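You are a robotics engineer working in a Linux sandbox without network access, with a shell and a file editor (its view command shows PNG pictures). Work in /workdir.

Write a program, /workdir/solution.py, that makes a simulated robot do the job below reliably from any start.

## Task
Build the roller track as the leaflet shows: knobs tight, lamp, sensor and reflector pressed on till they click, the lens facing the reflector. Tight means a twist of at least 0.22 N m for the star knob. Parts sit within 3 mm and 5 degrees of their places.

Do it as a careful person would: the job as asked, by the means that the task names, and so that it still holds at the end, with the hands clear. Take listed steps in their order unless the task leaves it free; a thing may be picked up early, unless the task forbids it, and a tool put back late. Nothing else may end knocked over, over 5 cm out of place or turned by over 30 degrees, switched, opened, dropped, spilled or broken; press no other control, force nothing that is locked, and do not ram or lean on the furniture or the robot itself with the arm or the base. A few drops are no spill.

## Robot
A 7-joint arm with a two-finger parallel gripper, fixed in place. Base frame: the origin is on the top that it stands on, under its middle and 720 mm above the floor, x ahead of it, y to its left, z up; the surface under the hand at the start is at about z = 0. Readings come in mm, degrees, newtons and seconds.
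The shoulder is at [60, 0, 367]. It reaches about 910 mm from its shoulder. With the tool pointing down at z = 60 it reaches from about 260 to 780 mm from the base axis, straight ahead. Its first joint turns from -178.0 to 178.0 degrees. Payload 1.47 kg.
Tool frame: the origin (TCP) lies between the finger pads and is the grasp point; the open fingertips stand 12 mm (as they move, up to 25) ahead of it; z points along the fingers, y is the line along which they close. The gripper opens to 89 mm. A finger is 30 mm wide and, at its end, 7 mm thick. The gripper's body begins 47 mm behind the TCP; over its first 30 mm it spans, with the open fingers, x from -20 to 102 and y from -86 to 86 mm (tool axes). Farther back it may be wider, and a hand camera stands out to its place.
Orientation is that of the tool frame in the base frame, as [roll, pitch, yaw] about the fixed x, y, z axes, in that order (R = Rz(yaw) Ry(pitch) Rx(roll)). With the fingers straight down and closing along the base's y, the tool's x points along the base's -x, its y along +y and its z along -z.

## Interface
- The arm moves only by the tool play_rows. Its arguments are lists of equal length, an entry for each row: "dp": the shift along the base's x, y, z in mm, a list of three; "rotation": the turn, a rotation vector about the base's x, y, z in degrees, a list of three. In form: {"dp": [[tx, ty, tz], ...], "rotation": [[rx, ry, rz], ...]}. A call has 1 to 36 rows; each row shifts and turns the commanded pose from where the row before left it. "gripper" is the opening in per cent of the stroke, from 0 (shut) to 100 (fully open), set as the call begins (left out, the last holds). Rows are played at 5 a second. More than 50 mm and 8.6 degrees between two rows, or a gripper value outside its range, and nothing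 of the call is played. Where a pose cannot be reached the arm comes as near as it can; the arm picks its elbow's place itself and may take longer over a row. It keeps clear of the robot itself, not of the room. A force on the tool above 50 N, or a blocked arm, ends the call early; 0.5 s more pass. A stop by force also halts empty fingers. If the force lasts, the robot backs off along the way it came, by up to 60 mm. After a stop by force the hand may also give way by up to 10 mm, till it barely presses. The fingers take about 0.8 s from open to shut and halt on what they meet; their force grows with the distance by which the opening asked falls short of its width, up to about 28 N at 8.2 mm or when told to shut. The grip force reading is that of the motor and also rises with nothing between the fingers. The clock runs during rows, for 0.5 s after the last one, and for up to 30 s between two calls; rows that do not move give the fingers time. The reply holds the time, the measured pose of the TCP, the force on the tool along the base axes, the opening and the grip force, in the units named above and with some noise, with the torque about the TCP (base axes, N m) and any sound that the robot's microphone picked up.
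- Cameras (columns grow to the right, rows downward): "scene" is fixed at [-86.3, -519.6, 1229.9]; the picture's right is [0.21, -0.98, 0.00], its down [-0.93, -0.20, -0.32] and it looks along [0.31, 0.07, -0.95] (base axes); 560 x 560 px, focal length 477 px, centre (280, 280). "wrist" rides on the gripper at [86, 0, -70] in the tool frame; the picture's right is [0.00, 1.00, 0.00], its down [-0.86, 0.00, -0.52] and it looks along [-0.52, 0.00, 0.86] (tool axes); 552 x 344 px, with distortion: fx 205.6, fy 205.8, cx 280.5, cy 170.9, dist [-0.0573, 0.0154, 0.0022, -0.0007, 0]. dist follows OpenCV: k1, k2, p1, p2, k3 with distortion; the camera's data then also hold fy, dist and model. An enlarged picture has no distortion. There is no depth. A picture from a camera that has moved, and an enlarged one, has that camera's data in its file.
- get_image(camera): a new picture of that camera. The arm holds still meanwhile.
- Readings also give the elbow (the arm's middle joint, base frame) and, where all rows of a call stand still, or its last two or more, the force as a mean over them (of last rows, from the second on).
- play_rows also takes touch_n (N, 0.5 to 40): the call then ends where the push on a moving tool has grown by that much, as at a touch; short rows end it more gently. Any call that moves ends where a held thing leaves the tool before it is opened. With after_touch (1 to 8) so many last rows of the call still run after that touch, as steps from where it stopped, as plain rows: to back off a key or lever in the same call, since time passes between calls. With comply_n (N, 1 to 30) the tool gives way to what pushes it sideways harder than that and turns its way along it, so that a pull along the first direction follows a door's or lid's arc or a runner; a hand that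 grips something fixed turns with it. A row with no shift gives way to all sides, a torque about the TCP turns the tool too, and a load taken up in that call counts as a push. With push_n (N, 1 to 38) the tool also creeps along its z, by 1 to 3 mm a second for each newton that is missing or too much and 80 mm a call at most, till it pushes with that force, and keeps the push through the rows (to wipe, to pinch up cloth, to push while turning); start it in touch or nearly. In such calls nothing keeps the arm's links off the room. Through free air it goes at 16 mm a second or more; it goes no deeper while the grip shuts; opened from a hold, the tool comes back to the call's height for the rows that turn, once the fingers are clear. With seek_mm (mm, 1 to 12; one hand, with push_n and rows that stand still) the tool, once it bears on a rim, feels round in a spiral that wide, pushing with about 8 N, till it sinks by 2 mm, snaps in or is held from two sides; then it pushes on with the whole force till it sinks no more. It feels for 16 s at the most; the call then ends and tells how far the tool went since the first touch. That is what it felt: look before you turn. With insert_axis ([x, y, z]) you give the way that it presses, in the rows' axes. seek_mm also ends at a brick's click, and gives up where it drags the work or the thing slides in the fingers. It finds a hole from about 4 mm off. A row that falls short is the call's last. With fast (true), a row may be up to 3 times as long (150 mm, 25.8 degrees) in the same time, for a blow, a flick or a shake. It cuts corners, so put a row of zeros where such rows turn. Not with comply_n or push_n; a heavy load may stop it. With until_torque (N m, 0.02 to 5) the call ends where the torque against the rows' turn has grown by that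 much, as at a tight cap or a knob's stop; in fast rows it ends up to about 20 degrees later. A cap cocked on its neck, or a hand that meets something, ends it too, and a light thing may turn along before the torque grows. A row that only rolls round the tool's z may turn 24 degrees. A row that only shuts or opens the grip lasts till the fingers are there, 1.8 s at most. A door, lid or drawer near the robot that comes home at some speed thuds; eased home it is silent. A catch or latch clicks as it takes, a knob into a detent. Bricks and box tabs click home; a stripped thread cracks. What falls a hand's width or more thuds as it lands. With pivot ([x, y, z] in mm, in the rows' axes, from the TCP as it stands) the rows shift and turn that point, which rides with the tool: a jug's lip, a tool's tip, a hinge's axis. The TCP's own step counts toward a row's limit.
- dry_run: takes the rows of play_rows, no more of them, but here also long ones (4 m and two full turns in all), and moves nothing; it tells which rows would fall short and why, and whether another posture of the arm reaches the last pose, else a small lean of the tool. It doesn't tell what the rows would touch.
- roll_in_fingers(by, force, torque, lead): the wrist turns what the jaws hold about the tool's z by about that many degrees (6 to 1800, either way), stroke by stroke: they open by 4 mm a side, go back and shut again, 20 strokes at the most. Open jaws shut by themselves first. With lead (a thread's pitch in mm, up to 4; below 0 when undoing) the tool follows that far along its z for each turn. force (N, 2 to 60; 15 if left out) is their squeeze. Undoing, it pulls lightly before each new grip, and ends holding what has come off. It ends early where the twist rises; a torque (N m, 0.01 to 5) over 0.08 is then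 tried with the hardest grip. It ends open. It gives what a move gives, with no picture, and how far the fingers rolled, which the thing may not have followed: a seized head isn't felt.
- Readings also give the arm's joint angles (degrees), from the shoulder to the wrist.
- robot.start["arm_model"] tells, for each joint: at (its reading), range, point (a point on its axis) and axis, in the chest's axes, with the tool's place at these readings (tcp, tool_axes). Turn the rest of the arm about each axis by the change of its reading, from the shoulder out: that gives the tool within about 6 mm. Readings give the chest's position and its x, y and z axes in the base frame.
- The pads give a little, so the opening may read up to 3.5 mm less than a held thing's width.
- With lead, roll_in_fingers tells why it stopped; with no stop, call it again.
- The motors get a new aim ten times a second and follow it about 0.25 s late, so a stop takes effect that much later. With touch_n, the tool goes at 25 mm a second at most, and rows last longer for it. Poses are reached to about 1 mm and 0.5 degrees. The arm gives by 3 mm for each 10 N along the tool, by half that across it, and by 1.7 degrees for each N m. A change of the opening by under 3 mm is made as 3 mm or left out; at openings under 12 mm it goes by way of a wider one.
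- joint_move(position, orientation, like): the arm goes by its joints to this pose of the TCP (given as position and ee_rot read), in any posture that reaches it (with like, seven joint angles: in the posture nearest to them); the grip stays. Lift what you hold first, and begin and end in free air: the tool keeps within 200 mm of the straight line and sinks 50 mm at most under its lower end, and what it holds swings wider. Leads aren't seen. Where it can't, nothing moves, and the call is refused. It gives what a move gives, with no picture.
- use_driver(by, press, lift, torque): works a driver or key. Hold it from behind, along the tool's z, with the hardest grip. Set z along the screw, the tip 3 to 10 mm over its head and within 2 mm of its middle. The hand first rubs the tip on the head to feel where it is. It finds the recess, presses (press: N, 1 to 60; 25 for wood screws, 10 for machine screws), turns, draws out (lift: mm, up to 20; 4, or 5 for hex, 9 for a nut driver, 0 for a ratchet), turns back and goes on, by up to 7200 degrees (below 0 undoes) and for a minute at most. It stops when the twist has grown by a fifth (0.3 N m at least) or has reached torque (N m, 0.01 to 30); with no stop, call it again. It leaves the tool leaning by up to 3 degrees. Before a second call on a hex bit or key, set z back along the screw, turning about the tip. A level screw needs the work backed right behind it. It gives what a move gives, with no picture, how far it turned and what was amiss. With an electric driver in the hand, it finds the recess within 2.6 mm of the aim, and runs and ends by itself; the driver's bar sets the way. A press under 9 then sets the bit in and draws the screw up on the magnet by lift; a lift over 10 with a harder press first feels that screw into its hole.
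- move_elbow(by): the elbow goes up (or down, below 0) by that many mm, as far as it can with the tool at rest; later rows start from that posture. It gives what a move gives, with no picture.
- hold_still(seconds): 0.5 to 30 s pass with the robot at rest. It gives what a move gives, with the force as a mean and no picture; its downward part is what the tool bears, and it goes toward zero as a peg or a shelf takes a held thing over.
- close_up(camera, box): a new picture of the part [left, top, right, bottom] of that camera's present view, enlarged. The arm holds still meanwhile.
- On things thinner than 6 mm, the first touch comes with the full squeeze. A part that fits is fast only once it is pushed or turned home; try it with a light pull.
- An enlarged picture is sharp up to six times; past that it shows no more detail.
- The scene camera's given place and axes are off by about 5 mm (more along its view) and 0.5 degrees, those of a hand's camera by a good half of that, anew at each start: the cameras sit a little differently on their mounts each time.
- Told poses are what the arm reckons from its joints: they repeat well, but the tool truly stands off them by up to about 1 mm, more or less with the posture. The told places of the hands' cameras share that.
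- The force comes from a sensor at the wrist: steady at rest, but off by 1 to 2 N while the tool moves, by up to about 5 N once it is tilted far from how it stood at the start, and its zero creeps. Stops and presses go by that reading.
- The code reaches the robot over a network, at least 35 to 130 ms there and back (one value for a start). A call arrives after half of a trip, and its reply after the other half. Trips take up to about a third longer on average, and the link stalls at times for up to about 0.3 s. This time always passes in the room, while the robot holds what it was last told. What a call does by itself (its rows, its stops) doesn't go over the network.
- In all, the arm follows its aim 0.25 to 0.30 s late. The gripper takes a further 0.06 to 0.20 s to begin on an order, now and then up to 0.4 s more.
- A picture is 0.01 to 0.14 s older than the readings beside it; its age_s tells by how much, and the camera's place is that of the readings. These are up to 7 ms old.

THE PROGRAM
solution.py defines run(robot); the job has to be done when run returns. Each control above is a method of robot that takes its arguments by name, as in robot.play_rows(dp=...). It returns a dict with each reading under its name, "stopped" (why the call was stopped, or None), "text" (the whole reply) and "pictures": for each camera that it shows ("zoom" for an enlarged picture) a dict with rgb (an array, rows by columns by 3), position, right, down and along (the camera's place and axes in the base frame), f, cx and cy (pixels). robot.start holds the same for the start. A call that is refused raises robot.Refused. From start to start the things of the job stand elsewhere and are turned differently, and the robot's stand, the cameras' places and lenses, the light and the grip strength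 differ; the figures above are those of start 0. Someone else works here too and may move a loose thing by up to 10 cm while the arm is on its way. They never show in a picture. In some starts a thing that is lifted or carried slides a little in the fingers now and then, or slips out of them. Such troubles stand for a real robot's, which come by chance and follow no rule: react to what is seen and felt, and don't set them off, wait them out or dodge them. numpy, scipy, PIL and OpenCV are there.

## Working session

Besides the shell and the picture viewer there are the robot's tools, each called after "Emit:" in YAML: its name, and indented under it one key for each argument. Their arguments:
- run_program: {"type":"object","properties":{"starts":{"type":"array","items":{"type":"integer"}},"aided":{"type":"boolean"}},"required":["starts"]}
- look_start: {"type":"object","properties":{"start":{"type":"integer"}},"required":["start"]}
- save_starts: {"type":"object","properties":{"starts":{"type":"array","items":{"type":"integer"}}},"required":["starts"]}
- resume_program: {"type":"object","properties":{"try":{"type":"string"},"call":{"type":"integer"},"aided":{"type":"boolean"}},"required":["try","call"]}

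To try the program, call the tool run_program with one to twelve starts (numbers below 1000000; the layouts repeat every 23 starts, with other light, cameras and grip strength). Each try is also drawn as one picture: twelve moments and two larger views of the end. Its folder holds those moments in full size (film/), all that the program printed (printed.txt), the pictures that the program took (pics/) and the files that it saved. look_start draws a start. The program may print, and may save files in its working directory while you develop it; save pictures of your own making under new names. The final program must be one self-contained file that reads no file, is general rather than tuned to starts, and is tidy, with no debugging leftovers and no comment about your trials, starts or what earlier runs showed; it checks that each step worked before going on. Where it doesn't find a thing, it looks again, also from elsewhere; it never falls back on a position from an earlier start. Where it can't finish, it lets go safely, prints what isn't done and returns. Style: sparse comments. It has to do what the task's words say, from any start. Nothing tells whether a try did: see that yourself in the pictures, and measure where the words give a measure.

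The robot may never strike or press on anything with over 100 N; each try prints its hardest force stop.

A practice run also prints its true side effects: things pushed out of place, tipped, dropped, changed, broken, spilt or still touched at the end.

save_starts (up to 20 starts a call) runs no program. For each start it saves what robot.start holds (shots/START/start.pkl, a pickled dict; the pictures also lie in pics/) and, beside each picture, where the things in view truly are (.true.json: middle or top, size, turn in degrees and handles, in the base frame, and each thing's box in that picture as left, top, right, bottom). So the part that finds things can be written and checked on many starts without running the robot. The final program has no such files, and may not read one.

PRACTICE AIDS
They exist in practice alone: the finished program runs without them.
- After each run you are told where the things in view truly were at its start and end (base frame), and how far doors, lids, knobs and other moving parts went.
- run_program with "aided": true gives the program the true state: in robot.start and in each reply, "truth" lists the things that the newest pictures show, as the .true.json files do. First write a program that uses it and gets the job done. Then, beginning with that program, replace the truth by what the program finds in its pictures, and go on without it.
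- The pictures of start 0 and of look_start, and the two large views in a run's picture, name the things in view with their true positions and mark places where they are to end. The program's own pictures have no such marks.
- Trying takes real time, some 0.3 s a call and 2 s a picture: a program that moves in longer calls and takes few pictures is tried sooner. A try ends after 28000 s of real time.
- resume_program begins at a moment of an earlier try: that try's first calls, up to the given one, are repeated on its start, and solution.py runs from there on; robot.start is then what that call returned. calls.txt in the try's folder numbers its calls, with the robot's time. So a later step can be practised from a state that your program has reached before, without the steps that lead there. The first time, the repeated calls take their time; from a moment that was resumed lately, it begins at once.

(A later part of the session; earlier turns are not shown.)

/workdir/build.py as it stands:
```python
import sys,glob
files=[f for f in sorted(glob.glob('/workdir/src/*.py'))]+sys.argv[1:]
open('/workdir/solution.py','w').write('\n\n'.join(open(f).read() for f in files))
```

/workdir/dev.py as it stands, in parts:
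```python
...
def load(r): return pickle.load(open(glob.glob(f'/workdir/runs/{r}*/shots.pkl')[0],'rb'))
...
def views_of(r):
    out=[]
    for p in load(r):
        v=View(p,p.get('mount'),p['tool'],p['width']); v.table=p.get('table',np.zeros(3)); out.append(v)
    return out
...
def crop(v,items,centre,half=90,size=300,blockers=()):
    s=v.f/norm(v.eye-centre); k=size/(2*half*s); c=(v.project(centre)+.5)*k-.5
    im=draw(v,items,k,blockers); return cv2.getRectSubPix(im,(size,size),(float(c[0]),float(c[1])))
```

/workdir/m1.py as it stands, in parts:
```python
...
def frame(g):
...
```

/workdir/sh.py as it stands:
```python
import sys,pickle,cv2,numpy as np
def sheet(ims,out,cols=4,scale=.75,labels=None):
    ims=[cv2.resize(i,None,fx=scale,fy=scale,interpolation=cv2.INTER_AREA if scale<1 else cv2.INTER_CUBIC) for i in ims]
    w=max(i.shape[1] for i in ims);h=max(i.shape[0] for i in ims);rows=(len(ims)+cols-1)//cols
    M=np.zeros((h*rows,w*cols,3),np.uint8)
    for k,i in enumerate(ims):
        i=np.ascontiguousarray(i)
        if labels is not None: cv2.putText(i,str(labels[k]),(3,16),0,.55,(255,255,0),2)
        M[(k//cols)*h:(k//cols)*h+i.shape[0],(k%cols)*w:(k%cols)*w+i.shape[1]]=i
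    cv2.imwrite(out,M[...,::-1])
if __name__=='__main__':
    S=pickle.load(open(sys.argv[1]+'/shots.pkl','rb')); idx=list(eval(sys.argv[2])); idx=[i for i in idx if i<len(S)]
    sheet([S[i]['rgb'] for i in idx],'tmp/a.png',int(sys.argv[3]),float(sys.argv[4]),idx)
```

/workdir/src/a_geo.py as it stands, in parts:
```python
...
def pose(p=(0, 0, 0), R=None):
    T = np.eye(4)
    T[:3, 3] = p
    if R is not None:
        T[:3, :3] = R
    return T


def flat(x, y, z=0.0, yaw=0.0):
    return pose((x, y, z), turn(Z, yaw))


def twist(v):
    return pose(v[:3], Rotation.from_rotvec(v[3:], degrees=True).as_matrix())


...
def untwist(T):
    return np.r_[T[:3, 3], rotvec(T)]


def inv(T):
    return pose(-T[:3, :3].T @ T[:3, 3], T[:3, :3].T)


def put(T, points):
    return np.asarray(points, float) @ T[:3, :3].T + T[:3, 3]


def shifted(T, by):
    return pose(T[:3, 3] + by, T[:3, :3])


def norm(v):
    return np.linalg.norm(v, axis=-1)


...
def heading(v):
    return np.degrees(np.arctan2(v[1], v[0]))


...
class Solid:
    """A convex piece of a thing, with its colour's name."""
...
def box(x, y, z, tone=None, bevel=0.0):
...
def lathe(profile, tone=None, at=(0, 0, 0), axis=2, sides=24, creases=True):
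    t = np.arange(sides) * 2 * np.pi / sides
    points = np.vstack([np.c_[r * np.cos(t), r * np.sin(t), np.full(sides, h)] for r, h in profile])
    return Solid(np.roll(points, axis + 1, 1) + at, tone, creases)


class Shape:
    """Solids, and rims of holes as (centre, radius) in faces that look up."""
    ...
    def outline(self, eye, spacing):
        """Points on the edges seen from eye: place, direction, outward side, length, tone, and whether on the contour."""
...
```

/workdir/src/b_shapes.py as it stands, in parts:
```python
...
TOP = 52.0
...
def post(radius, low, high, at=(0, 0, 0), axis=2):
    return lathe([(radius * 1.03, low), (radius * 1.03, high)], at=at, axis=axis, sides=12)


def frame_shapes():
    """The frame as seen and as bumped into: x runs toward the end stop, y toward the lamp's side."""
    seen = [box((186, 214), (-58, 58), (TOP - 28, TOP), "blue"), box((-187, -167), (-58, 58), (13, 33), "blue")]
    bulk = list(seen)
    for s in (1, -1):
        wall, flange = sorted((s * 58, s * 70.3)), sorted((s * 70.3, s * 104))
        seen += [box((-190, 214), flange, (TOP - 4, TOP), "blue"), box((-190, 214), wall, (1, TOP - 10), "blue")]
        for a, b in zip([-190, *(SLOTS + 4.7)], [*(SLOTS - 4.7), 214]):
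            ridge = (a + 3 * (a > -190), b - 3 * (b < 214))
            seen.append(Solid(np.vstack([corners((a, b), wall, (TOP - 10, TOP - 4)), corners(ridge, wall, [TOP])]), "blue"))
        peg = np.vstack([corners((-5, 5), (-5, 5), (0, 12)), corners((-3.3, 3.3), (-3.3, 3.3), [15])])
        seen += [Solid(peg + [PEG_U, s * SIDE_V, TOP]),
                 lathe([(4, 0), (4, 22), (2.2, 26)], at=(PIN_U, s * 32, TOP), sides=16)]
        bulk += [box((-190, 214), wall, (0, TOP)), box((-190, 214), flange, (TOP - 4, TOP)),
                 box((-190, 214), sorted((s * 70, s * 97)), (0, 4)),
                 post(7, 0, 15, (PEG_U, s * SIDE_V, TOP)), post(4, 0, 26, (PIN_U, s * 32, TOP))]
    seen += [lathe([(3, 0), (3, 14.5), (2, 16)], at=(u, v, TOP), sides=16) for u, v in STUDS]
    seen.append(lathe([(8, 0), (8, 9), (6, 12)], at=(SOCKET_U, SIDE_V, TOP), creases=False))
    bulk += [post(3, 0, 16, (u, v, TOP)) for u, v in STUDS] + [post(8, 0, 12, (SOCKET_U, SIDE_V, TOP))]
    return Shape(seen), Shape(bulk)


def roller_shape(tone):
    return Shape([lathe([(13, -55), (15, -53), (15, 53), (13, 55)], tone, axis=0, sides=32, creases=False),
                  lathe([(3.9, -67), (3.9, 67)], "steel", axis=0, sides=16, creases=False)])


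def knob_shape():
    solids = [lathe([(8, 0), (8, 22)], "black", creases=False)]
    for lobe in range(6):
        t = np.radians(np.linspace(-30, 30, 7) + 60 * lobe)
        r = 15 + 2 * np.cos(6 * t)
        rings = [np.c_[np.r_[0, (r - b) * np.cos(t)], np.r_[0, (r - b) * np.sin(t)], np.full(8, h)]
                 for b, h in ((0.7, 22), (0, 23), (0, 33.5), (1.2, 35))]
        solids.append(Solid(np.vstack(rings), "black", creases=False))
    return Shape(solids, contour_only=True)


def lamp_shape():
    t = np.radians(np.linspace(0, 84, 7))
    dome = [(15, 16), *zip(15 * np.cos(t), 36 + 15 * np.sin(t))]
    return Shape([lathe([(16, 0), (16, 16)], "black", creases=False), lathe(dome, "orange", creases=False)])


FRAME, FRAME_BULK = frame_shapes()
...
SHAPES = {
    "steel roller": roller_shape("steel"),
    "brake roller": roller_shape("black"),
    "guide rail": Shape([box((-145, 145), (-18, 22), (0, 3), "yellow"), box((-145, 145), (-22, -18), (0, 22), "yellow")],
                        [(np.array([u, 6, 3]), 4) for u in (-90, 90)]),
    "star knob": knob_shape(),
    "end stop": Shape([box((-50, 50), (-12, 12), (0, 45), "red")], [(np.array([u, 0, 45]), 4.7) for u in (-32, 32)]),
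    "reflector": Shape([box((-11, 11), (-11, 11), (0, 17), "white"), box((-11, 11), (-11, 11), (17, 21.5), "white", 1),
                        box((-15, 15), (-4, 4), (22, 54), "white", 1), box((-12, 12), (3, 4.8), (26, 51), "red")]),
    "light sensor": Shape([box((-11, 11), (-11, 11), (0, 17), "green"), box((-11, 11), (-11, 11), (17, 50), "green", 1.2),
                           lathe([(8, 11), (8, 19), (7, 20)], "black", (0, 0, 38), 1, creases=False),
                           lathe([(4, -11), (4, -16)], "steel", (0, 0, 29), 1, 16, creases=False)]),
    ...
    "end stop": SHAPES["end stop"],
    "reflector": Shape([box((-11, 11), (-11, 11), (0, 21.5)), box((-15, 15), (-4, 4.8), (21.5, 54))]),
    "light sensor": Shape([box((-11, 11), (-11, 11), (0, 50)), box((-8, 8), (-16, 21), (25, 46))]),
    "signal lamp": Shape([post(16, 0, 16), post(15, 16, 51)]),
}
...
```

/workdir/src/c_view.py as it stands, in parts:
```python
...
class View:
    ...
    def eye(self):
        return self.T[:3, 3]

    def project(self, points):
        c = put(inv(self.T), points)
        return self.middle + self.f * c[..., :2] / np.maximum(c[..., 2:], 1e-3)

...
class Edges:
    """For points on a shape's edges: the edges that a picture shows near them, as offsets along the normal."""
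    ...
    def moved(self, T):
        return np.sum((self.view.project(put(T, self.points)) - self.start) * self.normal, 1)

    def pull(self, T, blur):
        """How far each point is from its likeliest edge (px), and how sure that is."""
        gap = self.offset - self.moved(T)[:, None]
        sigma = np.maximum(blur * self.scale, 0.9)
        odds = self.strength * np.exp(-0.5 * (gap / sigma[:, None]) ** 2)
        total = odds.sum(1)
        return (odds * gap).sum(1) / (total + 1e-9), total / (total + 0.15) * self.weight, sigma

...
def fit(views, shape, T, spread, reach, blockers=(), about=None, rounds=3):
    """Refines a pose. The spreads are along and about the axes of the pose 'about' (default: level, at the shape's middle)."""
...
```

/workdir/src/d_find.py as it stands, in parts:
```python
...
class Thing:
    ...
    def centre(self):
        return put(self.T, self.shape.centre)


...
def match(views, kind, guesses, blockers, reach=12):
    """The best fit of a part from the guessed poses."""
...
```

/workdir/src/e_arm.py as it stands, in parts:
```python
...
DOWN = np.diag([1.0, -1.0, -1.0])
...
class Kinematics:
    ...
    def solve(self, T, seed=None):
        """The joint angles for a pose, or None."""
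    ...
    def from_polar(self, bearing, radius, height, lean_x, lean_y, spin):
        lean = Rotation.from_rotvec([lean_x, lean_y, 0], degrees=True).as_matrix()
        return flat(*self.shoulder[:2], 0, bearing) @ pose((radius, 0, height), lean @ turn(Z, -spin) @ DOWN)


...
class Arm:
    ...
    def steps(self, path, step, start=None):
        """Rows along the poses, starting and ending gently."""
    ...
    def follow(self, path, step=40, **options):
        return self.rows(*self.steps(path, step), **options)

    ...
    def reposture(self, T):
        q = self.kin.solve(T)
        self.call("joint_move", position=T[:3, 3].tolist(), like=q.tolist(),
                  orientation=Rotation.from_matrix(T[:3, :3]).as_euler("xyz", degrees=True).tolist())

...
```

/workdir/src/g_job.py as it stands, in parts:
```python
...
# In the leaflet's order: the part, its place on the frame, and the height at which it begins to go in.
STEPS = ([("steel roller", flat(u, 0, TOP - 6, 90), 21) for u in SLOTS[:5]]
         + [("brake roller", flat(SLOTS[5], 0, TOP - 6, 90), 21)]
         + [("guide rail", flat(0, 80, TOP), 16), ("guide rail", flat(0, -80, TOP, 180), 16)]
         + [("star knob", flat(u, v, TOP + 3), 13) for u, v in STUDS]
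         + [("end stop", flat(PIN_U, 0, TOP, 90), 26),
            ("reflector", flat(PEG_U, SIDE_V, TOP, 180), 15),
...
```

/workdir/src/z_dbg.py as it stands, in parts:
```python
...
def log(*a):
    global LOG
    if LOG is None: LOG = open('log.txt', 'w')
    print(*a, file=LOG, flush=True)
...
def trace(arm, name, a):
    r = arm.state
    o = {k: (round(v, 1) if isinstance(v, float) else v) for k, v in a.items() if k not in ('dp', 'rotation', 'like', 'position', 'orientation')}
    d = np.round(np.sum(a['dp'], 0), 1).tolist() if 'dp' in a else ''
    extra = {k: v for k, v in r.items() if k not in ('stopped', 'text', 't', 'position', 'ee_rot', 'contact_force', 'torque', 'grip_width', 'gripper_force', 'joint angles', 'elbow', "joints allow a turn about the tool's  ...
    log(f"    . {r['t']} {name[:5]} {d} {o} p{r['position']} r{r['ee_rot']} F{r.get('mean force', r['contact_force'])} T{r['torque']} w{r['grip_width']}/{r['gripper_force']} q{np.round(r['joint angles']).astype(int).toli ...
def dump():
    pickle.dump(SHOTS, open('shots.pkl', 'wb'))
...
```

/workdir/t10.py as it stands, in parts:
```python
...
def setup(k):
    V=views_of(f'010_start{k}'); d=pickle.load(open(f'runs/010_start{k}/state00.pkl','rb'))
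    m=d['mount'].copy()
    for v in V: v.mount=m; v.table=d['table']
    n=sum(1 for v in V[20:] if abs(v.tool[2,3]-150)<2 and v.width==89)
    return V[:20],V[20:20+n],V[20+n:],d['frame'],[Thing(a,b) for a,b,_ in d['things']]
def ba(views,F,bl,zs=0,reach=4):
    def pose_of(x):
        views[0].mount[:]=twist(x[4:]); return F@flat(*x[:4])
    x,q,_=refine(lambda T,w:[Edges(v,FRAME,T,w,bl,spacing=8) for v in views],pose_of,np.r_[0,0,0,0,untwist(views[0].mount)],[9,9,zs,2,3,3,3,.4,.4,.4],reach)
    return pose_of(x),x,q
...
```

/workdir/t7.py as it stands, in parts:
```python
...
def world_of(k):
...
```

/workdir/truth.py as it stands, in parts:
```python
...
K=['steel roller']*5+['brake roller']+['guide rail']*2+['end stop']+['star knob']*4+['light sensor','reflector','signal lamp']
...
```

View /workdir/tmp/a.png

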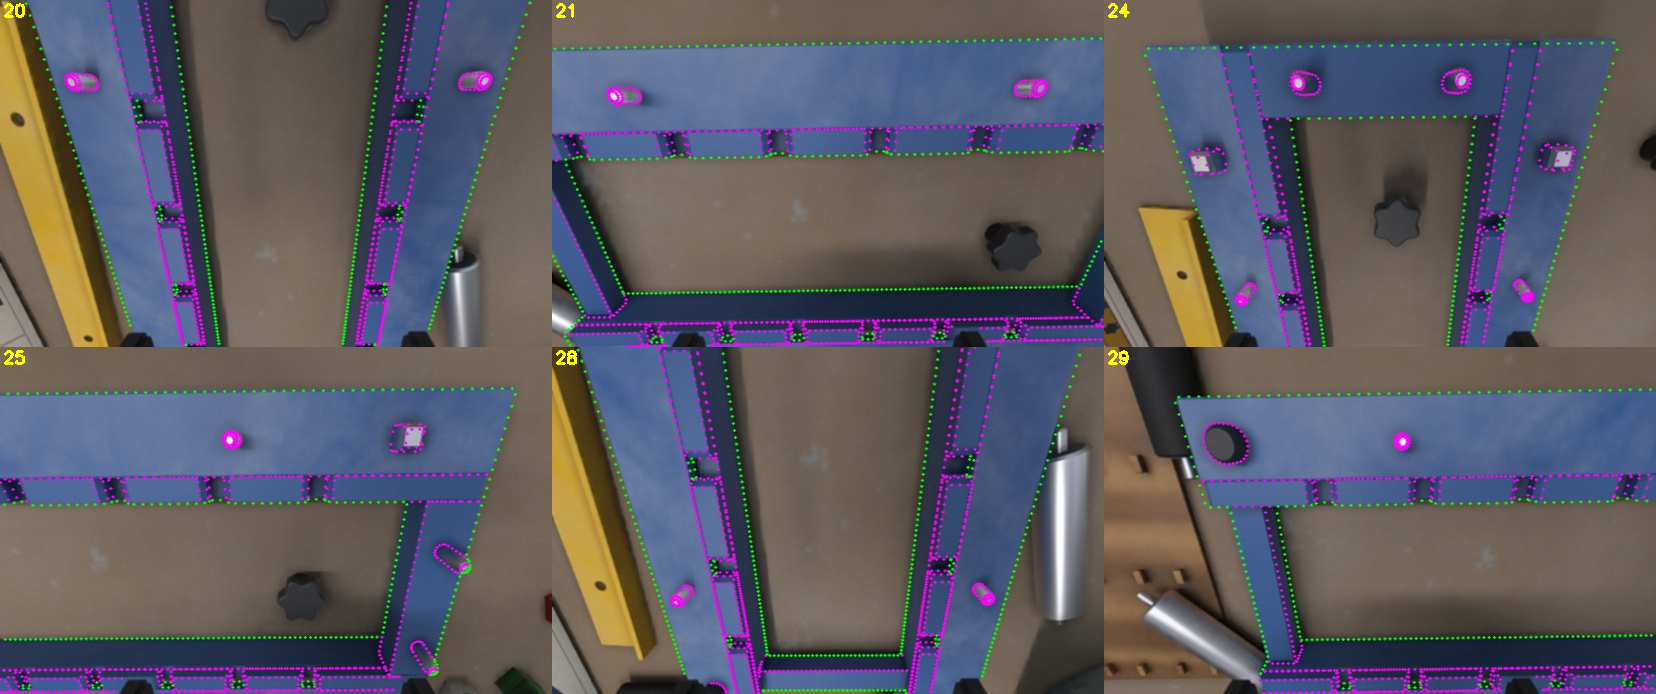

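```bash
cd /workdir && python3 - <<'E'
s=open('src/b_shapes.py').read()
s=s.replace('''box((186, 214), (-58, 58), (TOP - 28, TOP), "blue"), box((-187, -167), (-58, 58), (13, 33), "blue")''','''box((186, 214), (-58, 58), (22, TOP), "blue"), box((-188, -168), (-58, 58), (12, 32), "blue")''')
s=s.replace('wall, (1, TOP - 10), "blue")','wall, (0, TOP - 12), "blue")').replace('(TOP - 10, TOP - 4))','(TOP - 12, TOP - 3))')
open('src/b_shapes.py','w').write(s)
E
cat > t12.py <<'E'
from t10 import *
out={}
for k in (7,8,9,10):
    S,C,P,F,things=setup(k); bl=[(t.shape,t.T) for t in things]
    for name,sub in (('4',C[:4]),('2a',C[0:4:2]),('2b',C[1:4:2]),('all',C)):
        F1,x,q=ba(sub,F,bl); print(k,name,F1[:2,3],round(heading(F1[:3,0]),2),x[4:],round(q,2))
    for v in P:
        t=min(things,key=lambda t:norm(v.project(t.centre)-v.size/2)+1e4*(norm(t.centre[:2]-v.tool[:2,3])>120))
        b=[(FRAME_BULK,F1)]+[(o.shape,o.T) for o in things if o is not t]
        seen=match([v],t.kind,[t.T],b,8)
        tr=min([r for r in TRUTH[k] if r[0]==t.kind],key=lambda r:norm(seen.centre-r[1:4]))
        A=flat(*seen.centre,heading(v.tool[:3,0]))
        T,q,a=fit([v],t.shape,seen.T,[5,5,5,0,0,2],3,b,A)
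        out.setdefault(t.kind,[]).append((k,v,seen.T,b))
        print('   ',t.kind,'err',(seen.centre-tr[1:4])@A[:3,:3],'score %.2f'%seen.score,'free',untwist(inv(A)@T@inv(seen.T)@A)[:3],'q %.2f'%q)
pickle.dump(out,open('tmp/parts.pkl','wb'))
E
OMP_NUM_THREADS=1 python3 t12.py > tmp/o.txt; grep -v '^  ' tmp/o.txt; grep '^  ' tmp/o.txt | sort -s -k1,2
```

```text
7 4 [ 283.57 -289.14] -90.14 [ 0.06 -1.55 -1.39  0.15 -0.16  0.21] 0.81
7 2a [ 283.76 -289.25] -89.88 [-0.14 -1.56 -1.51  0.18 -0.08 -0.03] 0.8
7 2b [ 283.41 -289.05] -90.0 [-0.05 -1.63 -1.38  0.11 -0.1   0.11] 0.86
7 all [ 283.62 -289.16] -89.96 [-0.25 -1.36 -1.42  0.2  -0.05  0.06] 0.81
8 4 [ 283.13 -289.22] -90.27 [ 1.72 -1.38 -1.55  0.05  0.   -0.1 ] 0.83
8 2a [ 283.27 -289.35] -90.27 [ 1.95 -1.19 -1.48  0.12 -0.06 -0.11] 0.81
8 2b [ 282.98 -289.11] -90.22 [ 1.61 -1.48 -1.66  0.03  0.03 -0.11] 0.85
8 all [ 283.12 -289.32] -89.91 [ 0.94 -1.21 -1.42  0.11  0.22 -0.38] 0.81
9 4 [ 282.84 -290.24] -89.58 [ 2.11  1.21 -4.03  0.01 -0.13 -0.08] 0.76
9 2a [ 282.88 -290.29] -89.55 [ 2.05  1.43 -3.91  0.08 -0.09 -0.09] 0.73
9 2b [ 282.8 -290.2] -89.64 [ 2.08  1.25 -4.11  0.02 -0.15 -0.02] 0.79
9 all [ 282.86 -290.24] -90.1 [ 2.87  1.3  -3.97  0.04 -0.37  0.38] 0.75
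10 4 [ 439.52 -110.8 ] -44.6 [-4.74  1.75  2.24  0.28 -0.03 -0.05] 0.85
10 2a [ 439.76 -110.7 ] -44.72 [-4.28  1.39  2.18  0.17 -0.16  0.04] 0.85
10 2b [ 439.31 -110.85] -44.86 [-4.3   1.66  2.13  0.25 -0.17  0.19] 0.87
10 all [ 439.58 -110.68] -44.92 [-4.22  1.75  2.09  0.28 -0.22  0.24] 0.82
    brake roller err [0.49 1.29 0.44] score 0.85 free [-0.   -0.    0.01] q 0.90
    brake roller err [-0.36  0.55 -0.14] score 0.81 free [-0.02 -0.   -0.04] q 0.87
    brake roller err [-2.37 -0.84 -1.31] score 0.83 free [ 0.02 -0.01  0.03] q 0.89
    brake roller err [-2.52  0.7  -0.65] score 0.85 free [-0.08 -0.   -0.06] q 0.89
    end stop err [ 0.34  0.99 -0.5 ] score 0.99 free [-0.12 -0.   -0.31] q 1.00
    end stop err [-0.37  0.16 -0.5 ] score 0.99 free [-0.27  0.   -0.74] q 1.00
    end stop err [-0.1  -0.91 -0.5 ] score 1.00 free [-0.14  0.01 -0.39] q 1.00
    end stop err [-0.69  0.42 -0.5 ] score 0.99 free [-0.28 -0.2  -0.86] q 0.99
    guide rail err [-1.33  1.56  0.  ] score 0.88 free [ 0.34 -0.25  1.31] q 0.89
    guide rail err [ 1.7  -1.29  0.  ] score 0.99 free [0.19 0.06 0.7 ] q 1.00
    guide rail err [ 0.77 -0.54  0.  ] score 0.99 free [0.4  0.44 1.64] q 0.99
    guide rail err [-0.92 -0.18  0.  ] score 0.99 free [0.26 0.08 1.11] q 1.00
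    guide rail err [ 0.43 -0.43  0.  ] score 1.00 free [-0.05  0.04  0.8 ] q 1.00
    guide rail err [-0.88  0.    0.  ] score 0.99 free [0.21 0.04 0.79] q 1.00
    guide rail err [-1.01 -0.66  0.  ] score 0.99 free [ 0.18 -0.4   0.67] q 0.99
    guide rail err [ 1.58  0.62 -0.  ] score 0.97 free [-0.02  0.01 -0.1 ] q 0.99
    light sensor err [ 0.27 -0.78  0.  ] score 0.85 free [-0.77  0.43 -1.44] q 0.93
    light sensor err [0.22 0.41 0.  ] score 0.86 free [-0.72  0.01 -1.4 ] q 0.95
    light sensor err [ 0.37 -0.12  0.  ] score 0.76 free [-1.03  0.04 -2.28] q 0.95
    light sensor err [ 0.26 -0.56  0.  ] score 0.90 free [-1.04  0.19 -2.12] q 0.99
    reflector err [0.25 0.55 0.  ] score 0.58 free [ 0.25 -0.05  0.51] q 0.70
    reflector err [ 0.26 -0.55  0.  ] score 0.54 free [ 0.99 -0.04  1.62] q 0.68
    reflector err [ 0.88 -1.51  0.  ] score 0.48 free [ 0.29 -0.02  0.59] q 0.55
    reflector err [-0.65  1.76  0.  ] score 0.52 free [-0.1   0.08 -0.25] q 0.64
    signal lamp err [-2.44 -0.57 -0.54] score 0.36 free [ 3.99 -0.77  6.5 ] q 0.87
    signal lamp err [-2.77 -0.21 -0.54] score 0.46 free [ 4.27 -0.32  6.52] q 0.84
    signal lamp err [-0.12 -0.26 -0.54] score 0.52 free [ 1.26 -0.5   7.93] q 0.71
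    signal lamp err [-1.14 -0.47 -0.54] score 0.59 free [ 4.35 -0.02  6.23] q 0.83
    star knob err [-0.27 -0.82 -0.5 ] score 0.95 free [-1.07  0.02 -1.95] q 0.98
    star knob err [-1.37 -0.37 -0.5 ] score 0.99 free [-0.92  0.18 -1.73] q 1.00
    star knob err [-1.27  0.78 -0.5 ] score 0.82 free [-0.8   0.01 -1.52] q 1.00
    star knob err [-0.73 -0.15 -0.5 ] score 0.92 free [-0.87  0.01 -1.6 ] q 0.98
    star knob err [-0.76  0.42 -0.5 ] score 0.98 free [-0.89  0.02 -1.7 ] q 1.00
    star knob err [-0.97 -0.32 -0.5 ] score 0.85 free [-0.86  0.01 -1.64] q 1.00
    star knob err [-0.66 -0.09 -0.5 ] score 0.97 free [-1.09  0.66 -1.95] q 0.99
    star knob err [-0.79 -0.81 -0.5 ] score 0.96 free [-0.98  0.01 -1.79] q 0.98
    star knob err [-0.07  0.21 -0.5 ] score 0.98 free [-1.11  0.05 -2.12] q 1.00
    star knob err [ 0.59 -0.37 -0.5 ] score 0.92 free [-1.19  0.04 -2.27] q 0.96
    star knob err [ 0.47  0.22 -0.5 ] score 0.98 free [-1.16  0.03 -2.24] q 1.00
    star knob err [ 0.34 -0.46 -0.5 ] score 0.98 free [-0.16  0.06 -2.99] q 1.00
    star knob err [-0.82 -0.48 -0.5 ] score 0.98 free [-0.13 -0.06 -2.61] q 1.00
    star knob err [ 0.58 -0.53 -0.5 ] score 0.91 free [-1.21 -0.02 -2.3 ] q 0.96
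    star knob err [ 0.71 -0.06 -0.5 ] score 0.89 free [-0.89 -0.02 -1.64] q 0.94
    star knob err [ 0.53 -0.41 -0.5 ] score 0.94 free [-1.09 -0.02 -2.08] q 0.98
    steel roller err [0.2  0.94 0.9 ] score 0.60 free [-0.05 -0.02 -0.06] q 0.76
    steel roller err [-2.93  0.49  0.25] score 0.58 free [ 0.1  -0.    0.05] q 0.67
    steel roller err [-1.38 -0.61  0.05] score 0.63 free [ 1.82 -0.23  1.6 ] q 0.73
    steel roller err [-1.03 -1.17 -5.59] score 0.60 free [-0.61 -0.09 -0.67] q 0.68
```

```bash
cd /workdir && cat > t13.py <<'E'
from dev import *
import sys
out=pickle.load(open('tmp/parts.pkl','rb')); ims=[]
for kind in sys.argv[1].split(','):
    for k,v,T,b in out[kind][:4]:
        T=match([v],kind,[T],b,4).T
        ims.append(crop(v,[(SHAPES[kind],T)],put(T,SHAPES[kind].centre),int(sys.argv[2]),400))
sheet(ims,'tmp/a.png',4,1.0)
E
OMP_NUM_THREADS=1 python3 t13.py 'signal lamp,reflector,light sensor' 36
```

```text
(no output)
```

View /workdir/tmp/a.png

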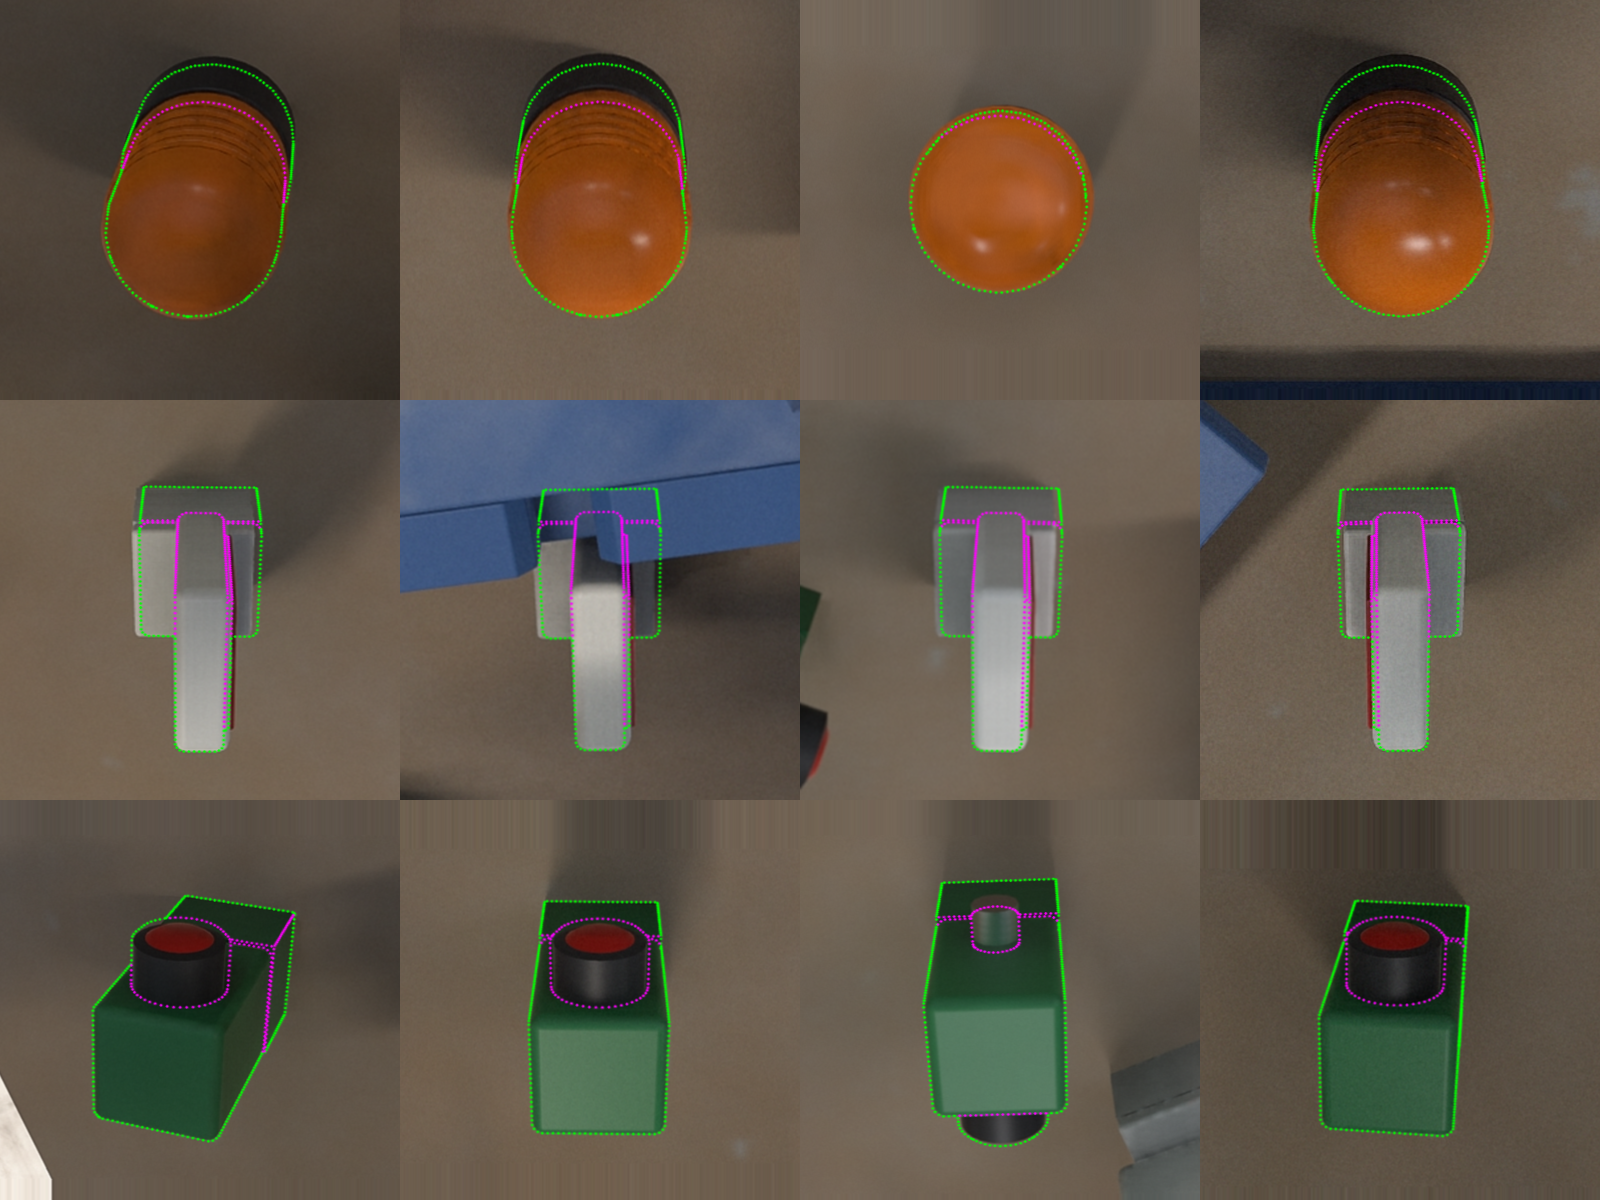

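```bash
cd /workdir && cat > t14.py <<'E'
from dev import *
from scipy.spatial import cKDTree
import sys
out=pickle.load(open('tmp/parts.pkl','rb'))
def knob(hub,h0,r,a,h1,b0,b1):
    solids=[lathe([(hub,0),(hub,h0)],"black",creases=False)]
    for lobe in range(6):
        t=np.radians(np.linspace(-30,30,7)+60*lobe); rr=r+a*np.cos(6*t)
        rings=[np.c_[np.r_[0,(rr-b)*np.cos(t)],np.r_[0,(rr-b)*np.sin(t)],np.full(8,h)] for b,h in ((b0,h0),(0,h0+1),(0,h1-1.5),(b1,h1))]
        solids.append(Solid(np.vstack(rings),"black",creases=False))
    return Shape(solids,contour_only=True)
def lamp(rb,hb,r,hc,top):
    t=np.radians(np.linspace(0,84,7)); dome=[(r,hb),*zip(r*np.cos(t),hc+(top-hc)*np.sin(t))]
    return Shape([lathe([(rb,0),(rb,hb)],"black",creases=False),lathe(dome,"orange",creases=False)])
def refl(a,b,h,w,t,top,rw,rt,r0,r1):
    return Shape([box((-a,a),(-b,b),(0,17),"white"),box((-a,a),(-b,b),(17,h),"white",1),box((-w,w),(-t,t),(h,top),"white",1),box((-rw,rw),(3,rt),(r0,r1),"red")])
def sens(a,b,top,lr,ly,lz,cr,cy,cz,bev):
    return Shape([box((-a,a),(-b,b),(0,17),"green"),box((-a,a),(-b,b),(17,top),"green",bev),lathe([(lr,11),(lr,ly-1),(lr-1,ly)],"black",(0,0,lz),1,creases=False),lathe([(cr,-11),(cr,cy)],"steel",(0,0,cz),1,16,creases=False)])
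def stop(a,b,h,u,r): return Shape([box((-a,a),(-b,b),(0,h),"red")],[(np.array([s*u,0,h]),r) for s in(-1,1)])
def rail(a,y0,y1,y2,t,h,hy,r): return Shape([box((-a,a),(y1,y2),(0,t),"yellow"),box((-a,a),(y0,y1),(0,h),"yellow")],[(np.array([u,hy,t]),r) for u in(-90,90)])
def roller(tone):
    return lambda r,l,c,c2,ar,al: Shape([lathe([(r-c2,-l),(r,-l+c),(r,l-c),(r-c2,l)],tone,axis=0,sides=32,creases=False),lathe([(ar,-al),(ar,al)],"steel",axis=0,sides=16,creases=False)])
B={'star knob':(knob,[8,22,15,2,35,.7,1.2]),'signal lamp':(lamp,[16.5,16,15.4,36.5,52]),'reflector':(refl,[11,11.8,21.5,15,4,54,12,5.3,26,51]),'light sensor':(sens,[11,11,50,8,20,38,4,-16,29,1.2]),
'end stop':(stop,[50,12,45,32,4.7]),'guide rail':(rail,[145,-22,-18,22,3,22,6,4]),'brake roller':(roller('black'),[15,55,2,2,3.9,67]),'steel roller':(roller('steel'),[15,55,2,2,3.9,67])}
def hand_views(kind):
    import re
    res=[]
    m=twist([-0.2,-1.45,-1.5,0.16,-0.07,0.06])
    for run in ('008','009'):
        V=views_of(run); n=0
        for l in open(glob.glob(f'runs/{run}*/log.txt')[0]):
            g=re.match(r'    # picture (\d+)',l)
            if g: n=int(g[1])
            if l.startswith(f'  in hand {kind}'): v=V[n]; v.mount=m; res.append(v)
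    return res
for kind in sys.argv[1].split(','):
    f,p0=B[kind]; p0=np.array(p0,float); p=p0.copy()
    data=[[v,T,b,[5,5,1e-3 if 'roller' not in kind else 2,1e-3,1e-3 if 'roller' not in kind else 3,3]] for k,v,T,b in out[kind]]
    if kind in('star knob','signal lamp'):
        for v in hand_views(kind):
            T=v.tool@pose((0,0,47.5+2 if kind=='star knob' else 45),DOWN)
            best=max((fit([v],f(*p),T@flat(0,0,0,a),[3,1,3,1,1,10],5) for a in (0,30)),key=lambda r:r[1])
            if best[1]>0.6: data.append([v,best[0],[],[5,5,5,.3,.3,3]])
    for it in range(5):
        S=f(*p); Sd=[f(*(p+0.1*np.eye(len(p))[k])) for k in range(len(p))]
        H=np.eye(len(p))/1.0**2*30; g=-(p-p0)*30; qs=[]
        for d in data:
            v,T,b,sp=d; A=flat(*put(T,S.centre),heading(T[:3,0])); T,q,_=fit([v],S,T,sp,2.5,b,A,2); d[1]=T; qs.append(q)
            e=Edges(v,S,T,2.5,b,spacing=4); gap,sure,sig=e.pull(T,[0.8,0.5,0.35,.3,.25][it])
            J=[]
            for s in Sd:
                P,_,side,*_=s.outline(put(inv(T),v.eye),0.25); uv=v.project(put(T,P)); dist,i=cKDTree(P).query(e.points)
                J.append(np.where(dist<0.4,np.sum((uv[i]-e.start)*e.normal,1),0)/0.1)
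            for k in range(6): J.append((e.moved(A@twist(0.01*np.eye(6)[k])@inv(A)@T)-e.moved(T))/0.01)
            J=np.array(J).T; W=J.T*(sure/sig**2); Hh=W@J; gg=W@gap; n=len(p)
            Hp=Hh[n:,n:]+np.diag(1/np.array(sp)**2); K=Hh[:n,n:]@np.linalg.inv(Hp)
            H+=Hh[:n,:n]-K@Hh[n:,:n]; g+=gg[:n]-K@gg[n:]
        p=p+np.linalg.solve(H,g)
    print(kind,len(data),p,'sd',np.sqrt(np.diag(np.linalg.inv(H)))*4,'q',np.mean(qs).round(2),flush=True)
E
(OMP_NUM_THREADS=1 python3 t14.py 'star knob,end stop,brake roller,steel roller' &  OMP_NUM_THREADS=1 python3 t14.py 'signal lamp,reflector,light sensor,guide rail'; wait)
```

```text
signal lamp 6 [16.25 16.42 15.66 36.94 52.95] sd [0.12 0.38 0.08 0.53 0.43] q 0.82
reflector 4 [10.98 12.53 21.52 14.88  4.49 53.95 11.9   5.23 25.96 51.01] sd [0.2  0.13 0.64 0.25 0.06 0.45 0.39 0.12 0.69 0.6 ] q 0.8
light sensor 4 [ 10.88  11.02  49.9    7.48  19.57  38.23   3.84 -15.77  29.01   1.43] sd [0.06 0.15 0.4  0.11 0.18 0.33 0.27 0.47 0.63 0.19] q 0.98
star knob 24 [ 8.03 22.32 14.82  1.94 34.8   0.72  1.04] sd [0.08 0.27 0.05 0.05 0.24 0.24 0.19] q 0.94
guide rail 8 [145.08 -21.94 -18.22  22.1    3.47  21.38   6.06   3.92] sd [0.59 0.38 0.38 0.39 0.41 0.44 0.43 0.21] q 0.98
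end stop 4 [49.76 11.9  45.11 31.9   4.89] sd [0.25 0.08 0.52 0.22 0.13] q 1.0
brake roller 4 [14.92 55.05  1.87  2.04  3.66 66.99] sd [0.22 0.5  0.53 0.68 0.23 0.58] q 0.9
steel roller 4 [15.   55.18  2.04  1.9   3.32 66.89] sd [0.22 0.51 0.59 0.6  0.21 0.59] q 0.76
```

```bash
cd /workdir && python3 - <<'E'
s=open('src/b_shapes.py').read()
s=s.replace("r = 15 + 2 * np.cos(6 * t)","r = 14.8 + 1.95 * np.cos(6 * t)").replace("((0.7, 22), (0, 23), (0, 33.5), (1.2, 35))","((0.7, 22), (0, 23), (0, 33.5), (1.1, 35))")
s=s.replace("dome = [(15, 16), *zip(15 * np.cos(t), 36 + 15 * np.sin(t))]","dome = [(15.6, 16.4), *zip(15.6 * np.cos(t), 37 + 15.7 * np.sin(t))]").replace("lathe([(16, 0), (16, 16)], \"black\"","lathe([(16.2, 0), (16.2, 16.4)], \"black\"")
s=s.replace('''box((-11, 11), (-11, 11), (0, 17), "white"), box((-11, 11), (-11, 11), (17, 21.5), "white", 1),
                        box((-15, 15), (-4, 4), (22, 54), "white", 1), box((-12, 12), (3, 4.8), (26, 51), "red")''','''box((-11, 11), (-12.5, 12.5), (0, 17), "white"), box((-11, 11), (-12.5, 12.5), (17, 21.5), "white", 1),
                        box((-15, 15), (-4.5, 4.5), (21.5, 54), "white", 1), box((-12, 12), (3, 5.3), (26, 51), "red")''')
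s=s.replace('(17, 50), "green", 1.2)','(17, 50), "green", 1.4)').replace('lathe([(8, 11), (8, 19), (7, 20)], "black"','lathe([(7.5, 11), (7.5, 18.6), (6.5, 19.6)], "black"')
s=s.replace('box((-11, 11), (-11, 11), (0, 21.5)), box((-15, 15), (-4, 4.8), (21.5, 54))','box((-11, 11), (-12.5, 12.5), (0, 21.5)), box((-15, 15), (-4.5, 5.3), (21.5, 54))')
s=s.replace('post(15, 16, 51)','post(15.5, 16, 52)').replace('(np.array([u, 0, 45]), 4.7)','(np.array([u, 0, 45]), 4.85)').replace('box((-50, 50), (-12, 12), (0, 45), "red")','box((-49.9, 49.9), (-11.9, 11.9), (0, 45), "red")')
s=s.replace('lathe([(3.9, -67), (3.9, 67)]','lathe([(3.7, -67), (3.7, 67)]')
open('src/b_shapes.py','w').write(s)
s=open('src/g_job.py').read()
s=s.replace("TOP - 6, 90), 21)","TOP - 8, 90), 23)")
open('src/g_job.py','w').write(s)
E
cat > t15.py <<'E'
from t7 import *
for k in (0,3,6,7):
    w=world_of(k); print(k, w.frame[:2,3], w.kin.shoulder)
    for kind,place,_ in STEPS:
        p=(w.frame@place)[:3,3]; r=norm(p[:2]-w.kin.shoulder[:2])
        if r<260: print('  ',kind,p,round(r),[w.kin.solve(flat(*p[:2],z,heading(p-w.kin.shoulder)+90)@pose(R=DOWN)) for z in (85,105,150)])
kin=w.kin
print(kin.points,kin.axes,kin.at)
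kin.limits[3,1]=181
for z in (60,85,105,150,200):
    for r in range(100,260,5):
        q=kin.solve(flat(60,-r,z,0)@pose(R=DOWN))
        if q is not None: print(z,r,q); break
E
OMP_NUM_THREADS=1 python3 t15.py
```

```text
0 [ 232.9  -340.17] [ 60.2    0.09 367.  ]
3 [ 283.42 -190.74] [ 60.1   -0.01 367.1 ]
   steel roller [283.75 -60.74  44.  ] 232 [array([-15.17,  -2.86,   0.  , 176.01,   0.04,   6.85, -90.04]), array([-15.18, -10.88,   0.  , 176.64,   0.02,  14.24, -90.03]), array([-15.18, -26.76,   0.  , 176.23,   0.  ,  30.52, -90.02])]
   steel roller [ 283.62 -112.74   44.  ] 250 [array([-26.75,  -0.31,   0.  , 172.5 ,   0.04,   7.81, -90.04]), array([-26.75,  -7.41,   0.  , 173.07,   0.02,  14.35, -90.03]), array([-26.76, -21.68,   0.  , 172.7 ,   0.01,  28.98, -90.02])]
   guide rail [ 203.42 -190.53   52.  ] 238 [array([-53.03,  -1.92,   0.  , 174.75,   0.04,   7.17, -90.04]), array([-53.04,  -9.59,   0.  , 175.36,   0.02,  14.23, -90.03]), array([-53.04, -24.85,   0.  , 174.97,   0.01,  29.88, -90.02])]
   star knob [ 197.65 -100.52   55.  ] 170 [None, None, None]
6 [476.81 -75.6 ] [ 60.    -0.08 367.1 ]
7 [ 284.2  -288.47] [ 60.1    0.09 366.9 ]
   star knob [ 198.36 -198.32   55.  ] 242 [array([-55.14,  -1.52,  -0.  , 174.09,  -0.04,   7.43, -90.  ]), array([-55.14,  -9.01,  -0.  , 174.68,  -0.02,  14.33, -90.01]), array([-55.13, -23.95,  -0.  , 174.28,  -0.01,  29.67, -90.02])]
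[[  60.1     0.09  366.9 ]
 [  60.1     0.09  366.9 ]
 [  37.2    20.39  658.3 ]
 [  84.5    -1.82  663.6 ]
 [ 385.27 -147.58  555.8 ]
 [ 385.27 -147.58  555.8 ]
 [ 453.46 -181.19  458.9 ]] [[ 0.    0.    1.  ]
 [ 0.66  0.75  0.  ]
 [-0.08  0.07  0.99]
 [ 0.43  0.9  -0.03]
 [ 0.77 -0.38 -0.51]
 [ 0.44  0.9   0.  ]
 [ 0.    0.   -1.  ]] [-41.57  -6.    16.36 126.39   2.01  59.35 153.59]
60 200 [-89.98   4.71  -0.01 180.23   0.14  -4.94 -90.14]
85 210 [-90.05  -6.27  -0.   180.08  -0.05   6.19 -90.02]
105 210 [-90.04 -15.68  -0.   180.86  -0.02  14.82 -90.04]
150 210 [-90.03 -33.84  -0.   180.33  -0.01  33.51 -90.05]
200 185 [-90.04 -58.12  -0.   180.76  -0.    57.36 -90.06]
```

```bash
cd /workdir && cat > exp4.py <<'E'
def run(robot):
    arm = Arm(robot); kin = arm.kin
    log(robot.start.keys())
    arm.follow([shifted(arm.T, Z * (300 - arm.T[2, 3]))], opening=40)
    b = heading(np.array([198, -100]) - kin.shoulder[:2])
    arm.reposture(kin.from_polar(b, 330, 250, 0, 0, 0))
    arm.follow([kin.from_polar(b, 240, 160, 0, 0, 0)])
    def rep():
        log('   allow', arm.state.get("joints allow a turn about the tool's z of"), 'elbow', arm.state['elbow'])
    for r in (210, 190, 170):
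        G = kin.from_polar(b, r, 160, 0, 0, 0)
        d, t = arm.steps([G], 20)
        log(robot.dry_run(dp=np.array(d).tolist(), rotation=np.array(t).tolist())['text'])
        arm.follow([G], 20); rep()
    arm.follow([kin.from_polar(b, 170, 105, 0, 0, 0)], 20); rep()
    for s in (60, 120, 60, 0, -60, -120, 0):
        arm.follow([kin.from_polar(b, 170, 105, 0, 0, s)], 20); rep()
    arm.follow([kin.from_polar(b, 170, 160, 0, 0, 0)], 20); rep()
    arm.follow([kin.from_polar(b, 300, 160, 0, 0, 0)], 20); rep()
    arm.follow([kin.from_polar(b - 30, 450, 160, 0, 0, 0)], 20); rep()
E
python3 build.py exp4.py
```

```text
(no output)
```

Emit:
run_program:
  starts: [3]

```text
start 3: the program ran to its end; ended at 24 s after 20 calls; force stops 0; side effects: none; picture: runs/011_start3/film.png
truly, at the start (base frame, mm): steel roller middle [245.0, 195.0, 21.0], turned -90.0 degrees; steel roller middle [245.0, 133.0, 21.0], turned -90.0 degrees; steel roller middle [245.0, 71.0, 21.0], turned -90.0 degrees; steel roller middle [562.0, 176.0, 15.0], turned 97.0 degrees; steel roller middle [401.0, 133.0, 21.0], turned -90.0 degrees; brake roller middle [401.0, 71.0, 21.0], turned -90.0 degrees; guide rail middle [434.0, -146.0, 11.0], turned 86.0 degrees; guide rail middle [452.0, -465.0, 11.0], turned -90.0 degrees; end stop middle [364.0, -418.0, 23.0], turned -91.0 degrees; star knob middle [360.0, -535.0, 18.0], turned 27.0 degrees; star knob middle [306.0, -330.0, 18.0], turned 165.0 degrees; star knob middle [98.0, -275.0, 18.0], turned -34.0 degrees; star knob middle [130.0, -444.0, 18.0], turned -159.0 degrees; light sensor middle [227.0, -522.0, 25.0], turned 68.0 degrees; reflector middle [134.0, -675.0, 27.0], turned -22.0 degrees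; signal lamp middle [550.0, -613.0, 26.0], turned -151.0 degrees
truly, at the end (base frame, mm): steel roller middle [245.0, 195.0, 21.0], turned -90.0 degrees; steel roller middle [245.0, 133.0, 21.0], turned -90.0 degrees; steel roller middle [245.0, 71.0, 21.0], turned -90.0 degrees; steel roller middle [562.0, 176.0, 15.0], turned 97.0 degrees; steel roller middle [401.0, 133.0, 21.0], turned -90.0 degrees; brake roller middle [401.0, 71.0, 21.0], turned -90.0 degrees; guide rail middle [434.0, -146.0, 11.0], turned 86.0 degrees; guide rail middle [452.0, -465.0, 11.0], turned -90.0 degrees; end stop middle [364.0, -418.0, 23.0], turned -91.0 degrees; star knob middle [360.0, -535.0, 18.0], turned 27.0 degrees; star knob middle [306.0, -330.0, 18.0], turned 165.0 degrees; star knob middle [98.0, -275.0, 18.0], turned -34.0 degrees; star knob middle [130.0, -444.0, 18.0], turned -159.0 degrees; light sensor middle [227.0, -522.0, 25.0], turned 68.0 degrees; reflector middle [134.0, -675.0, 27.0], turned -22.0 degrees; signal lamp middle [550.0, -613.0, 26.0], turned -151.0 degrees
```

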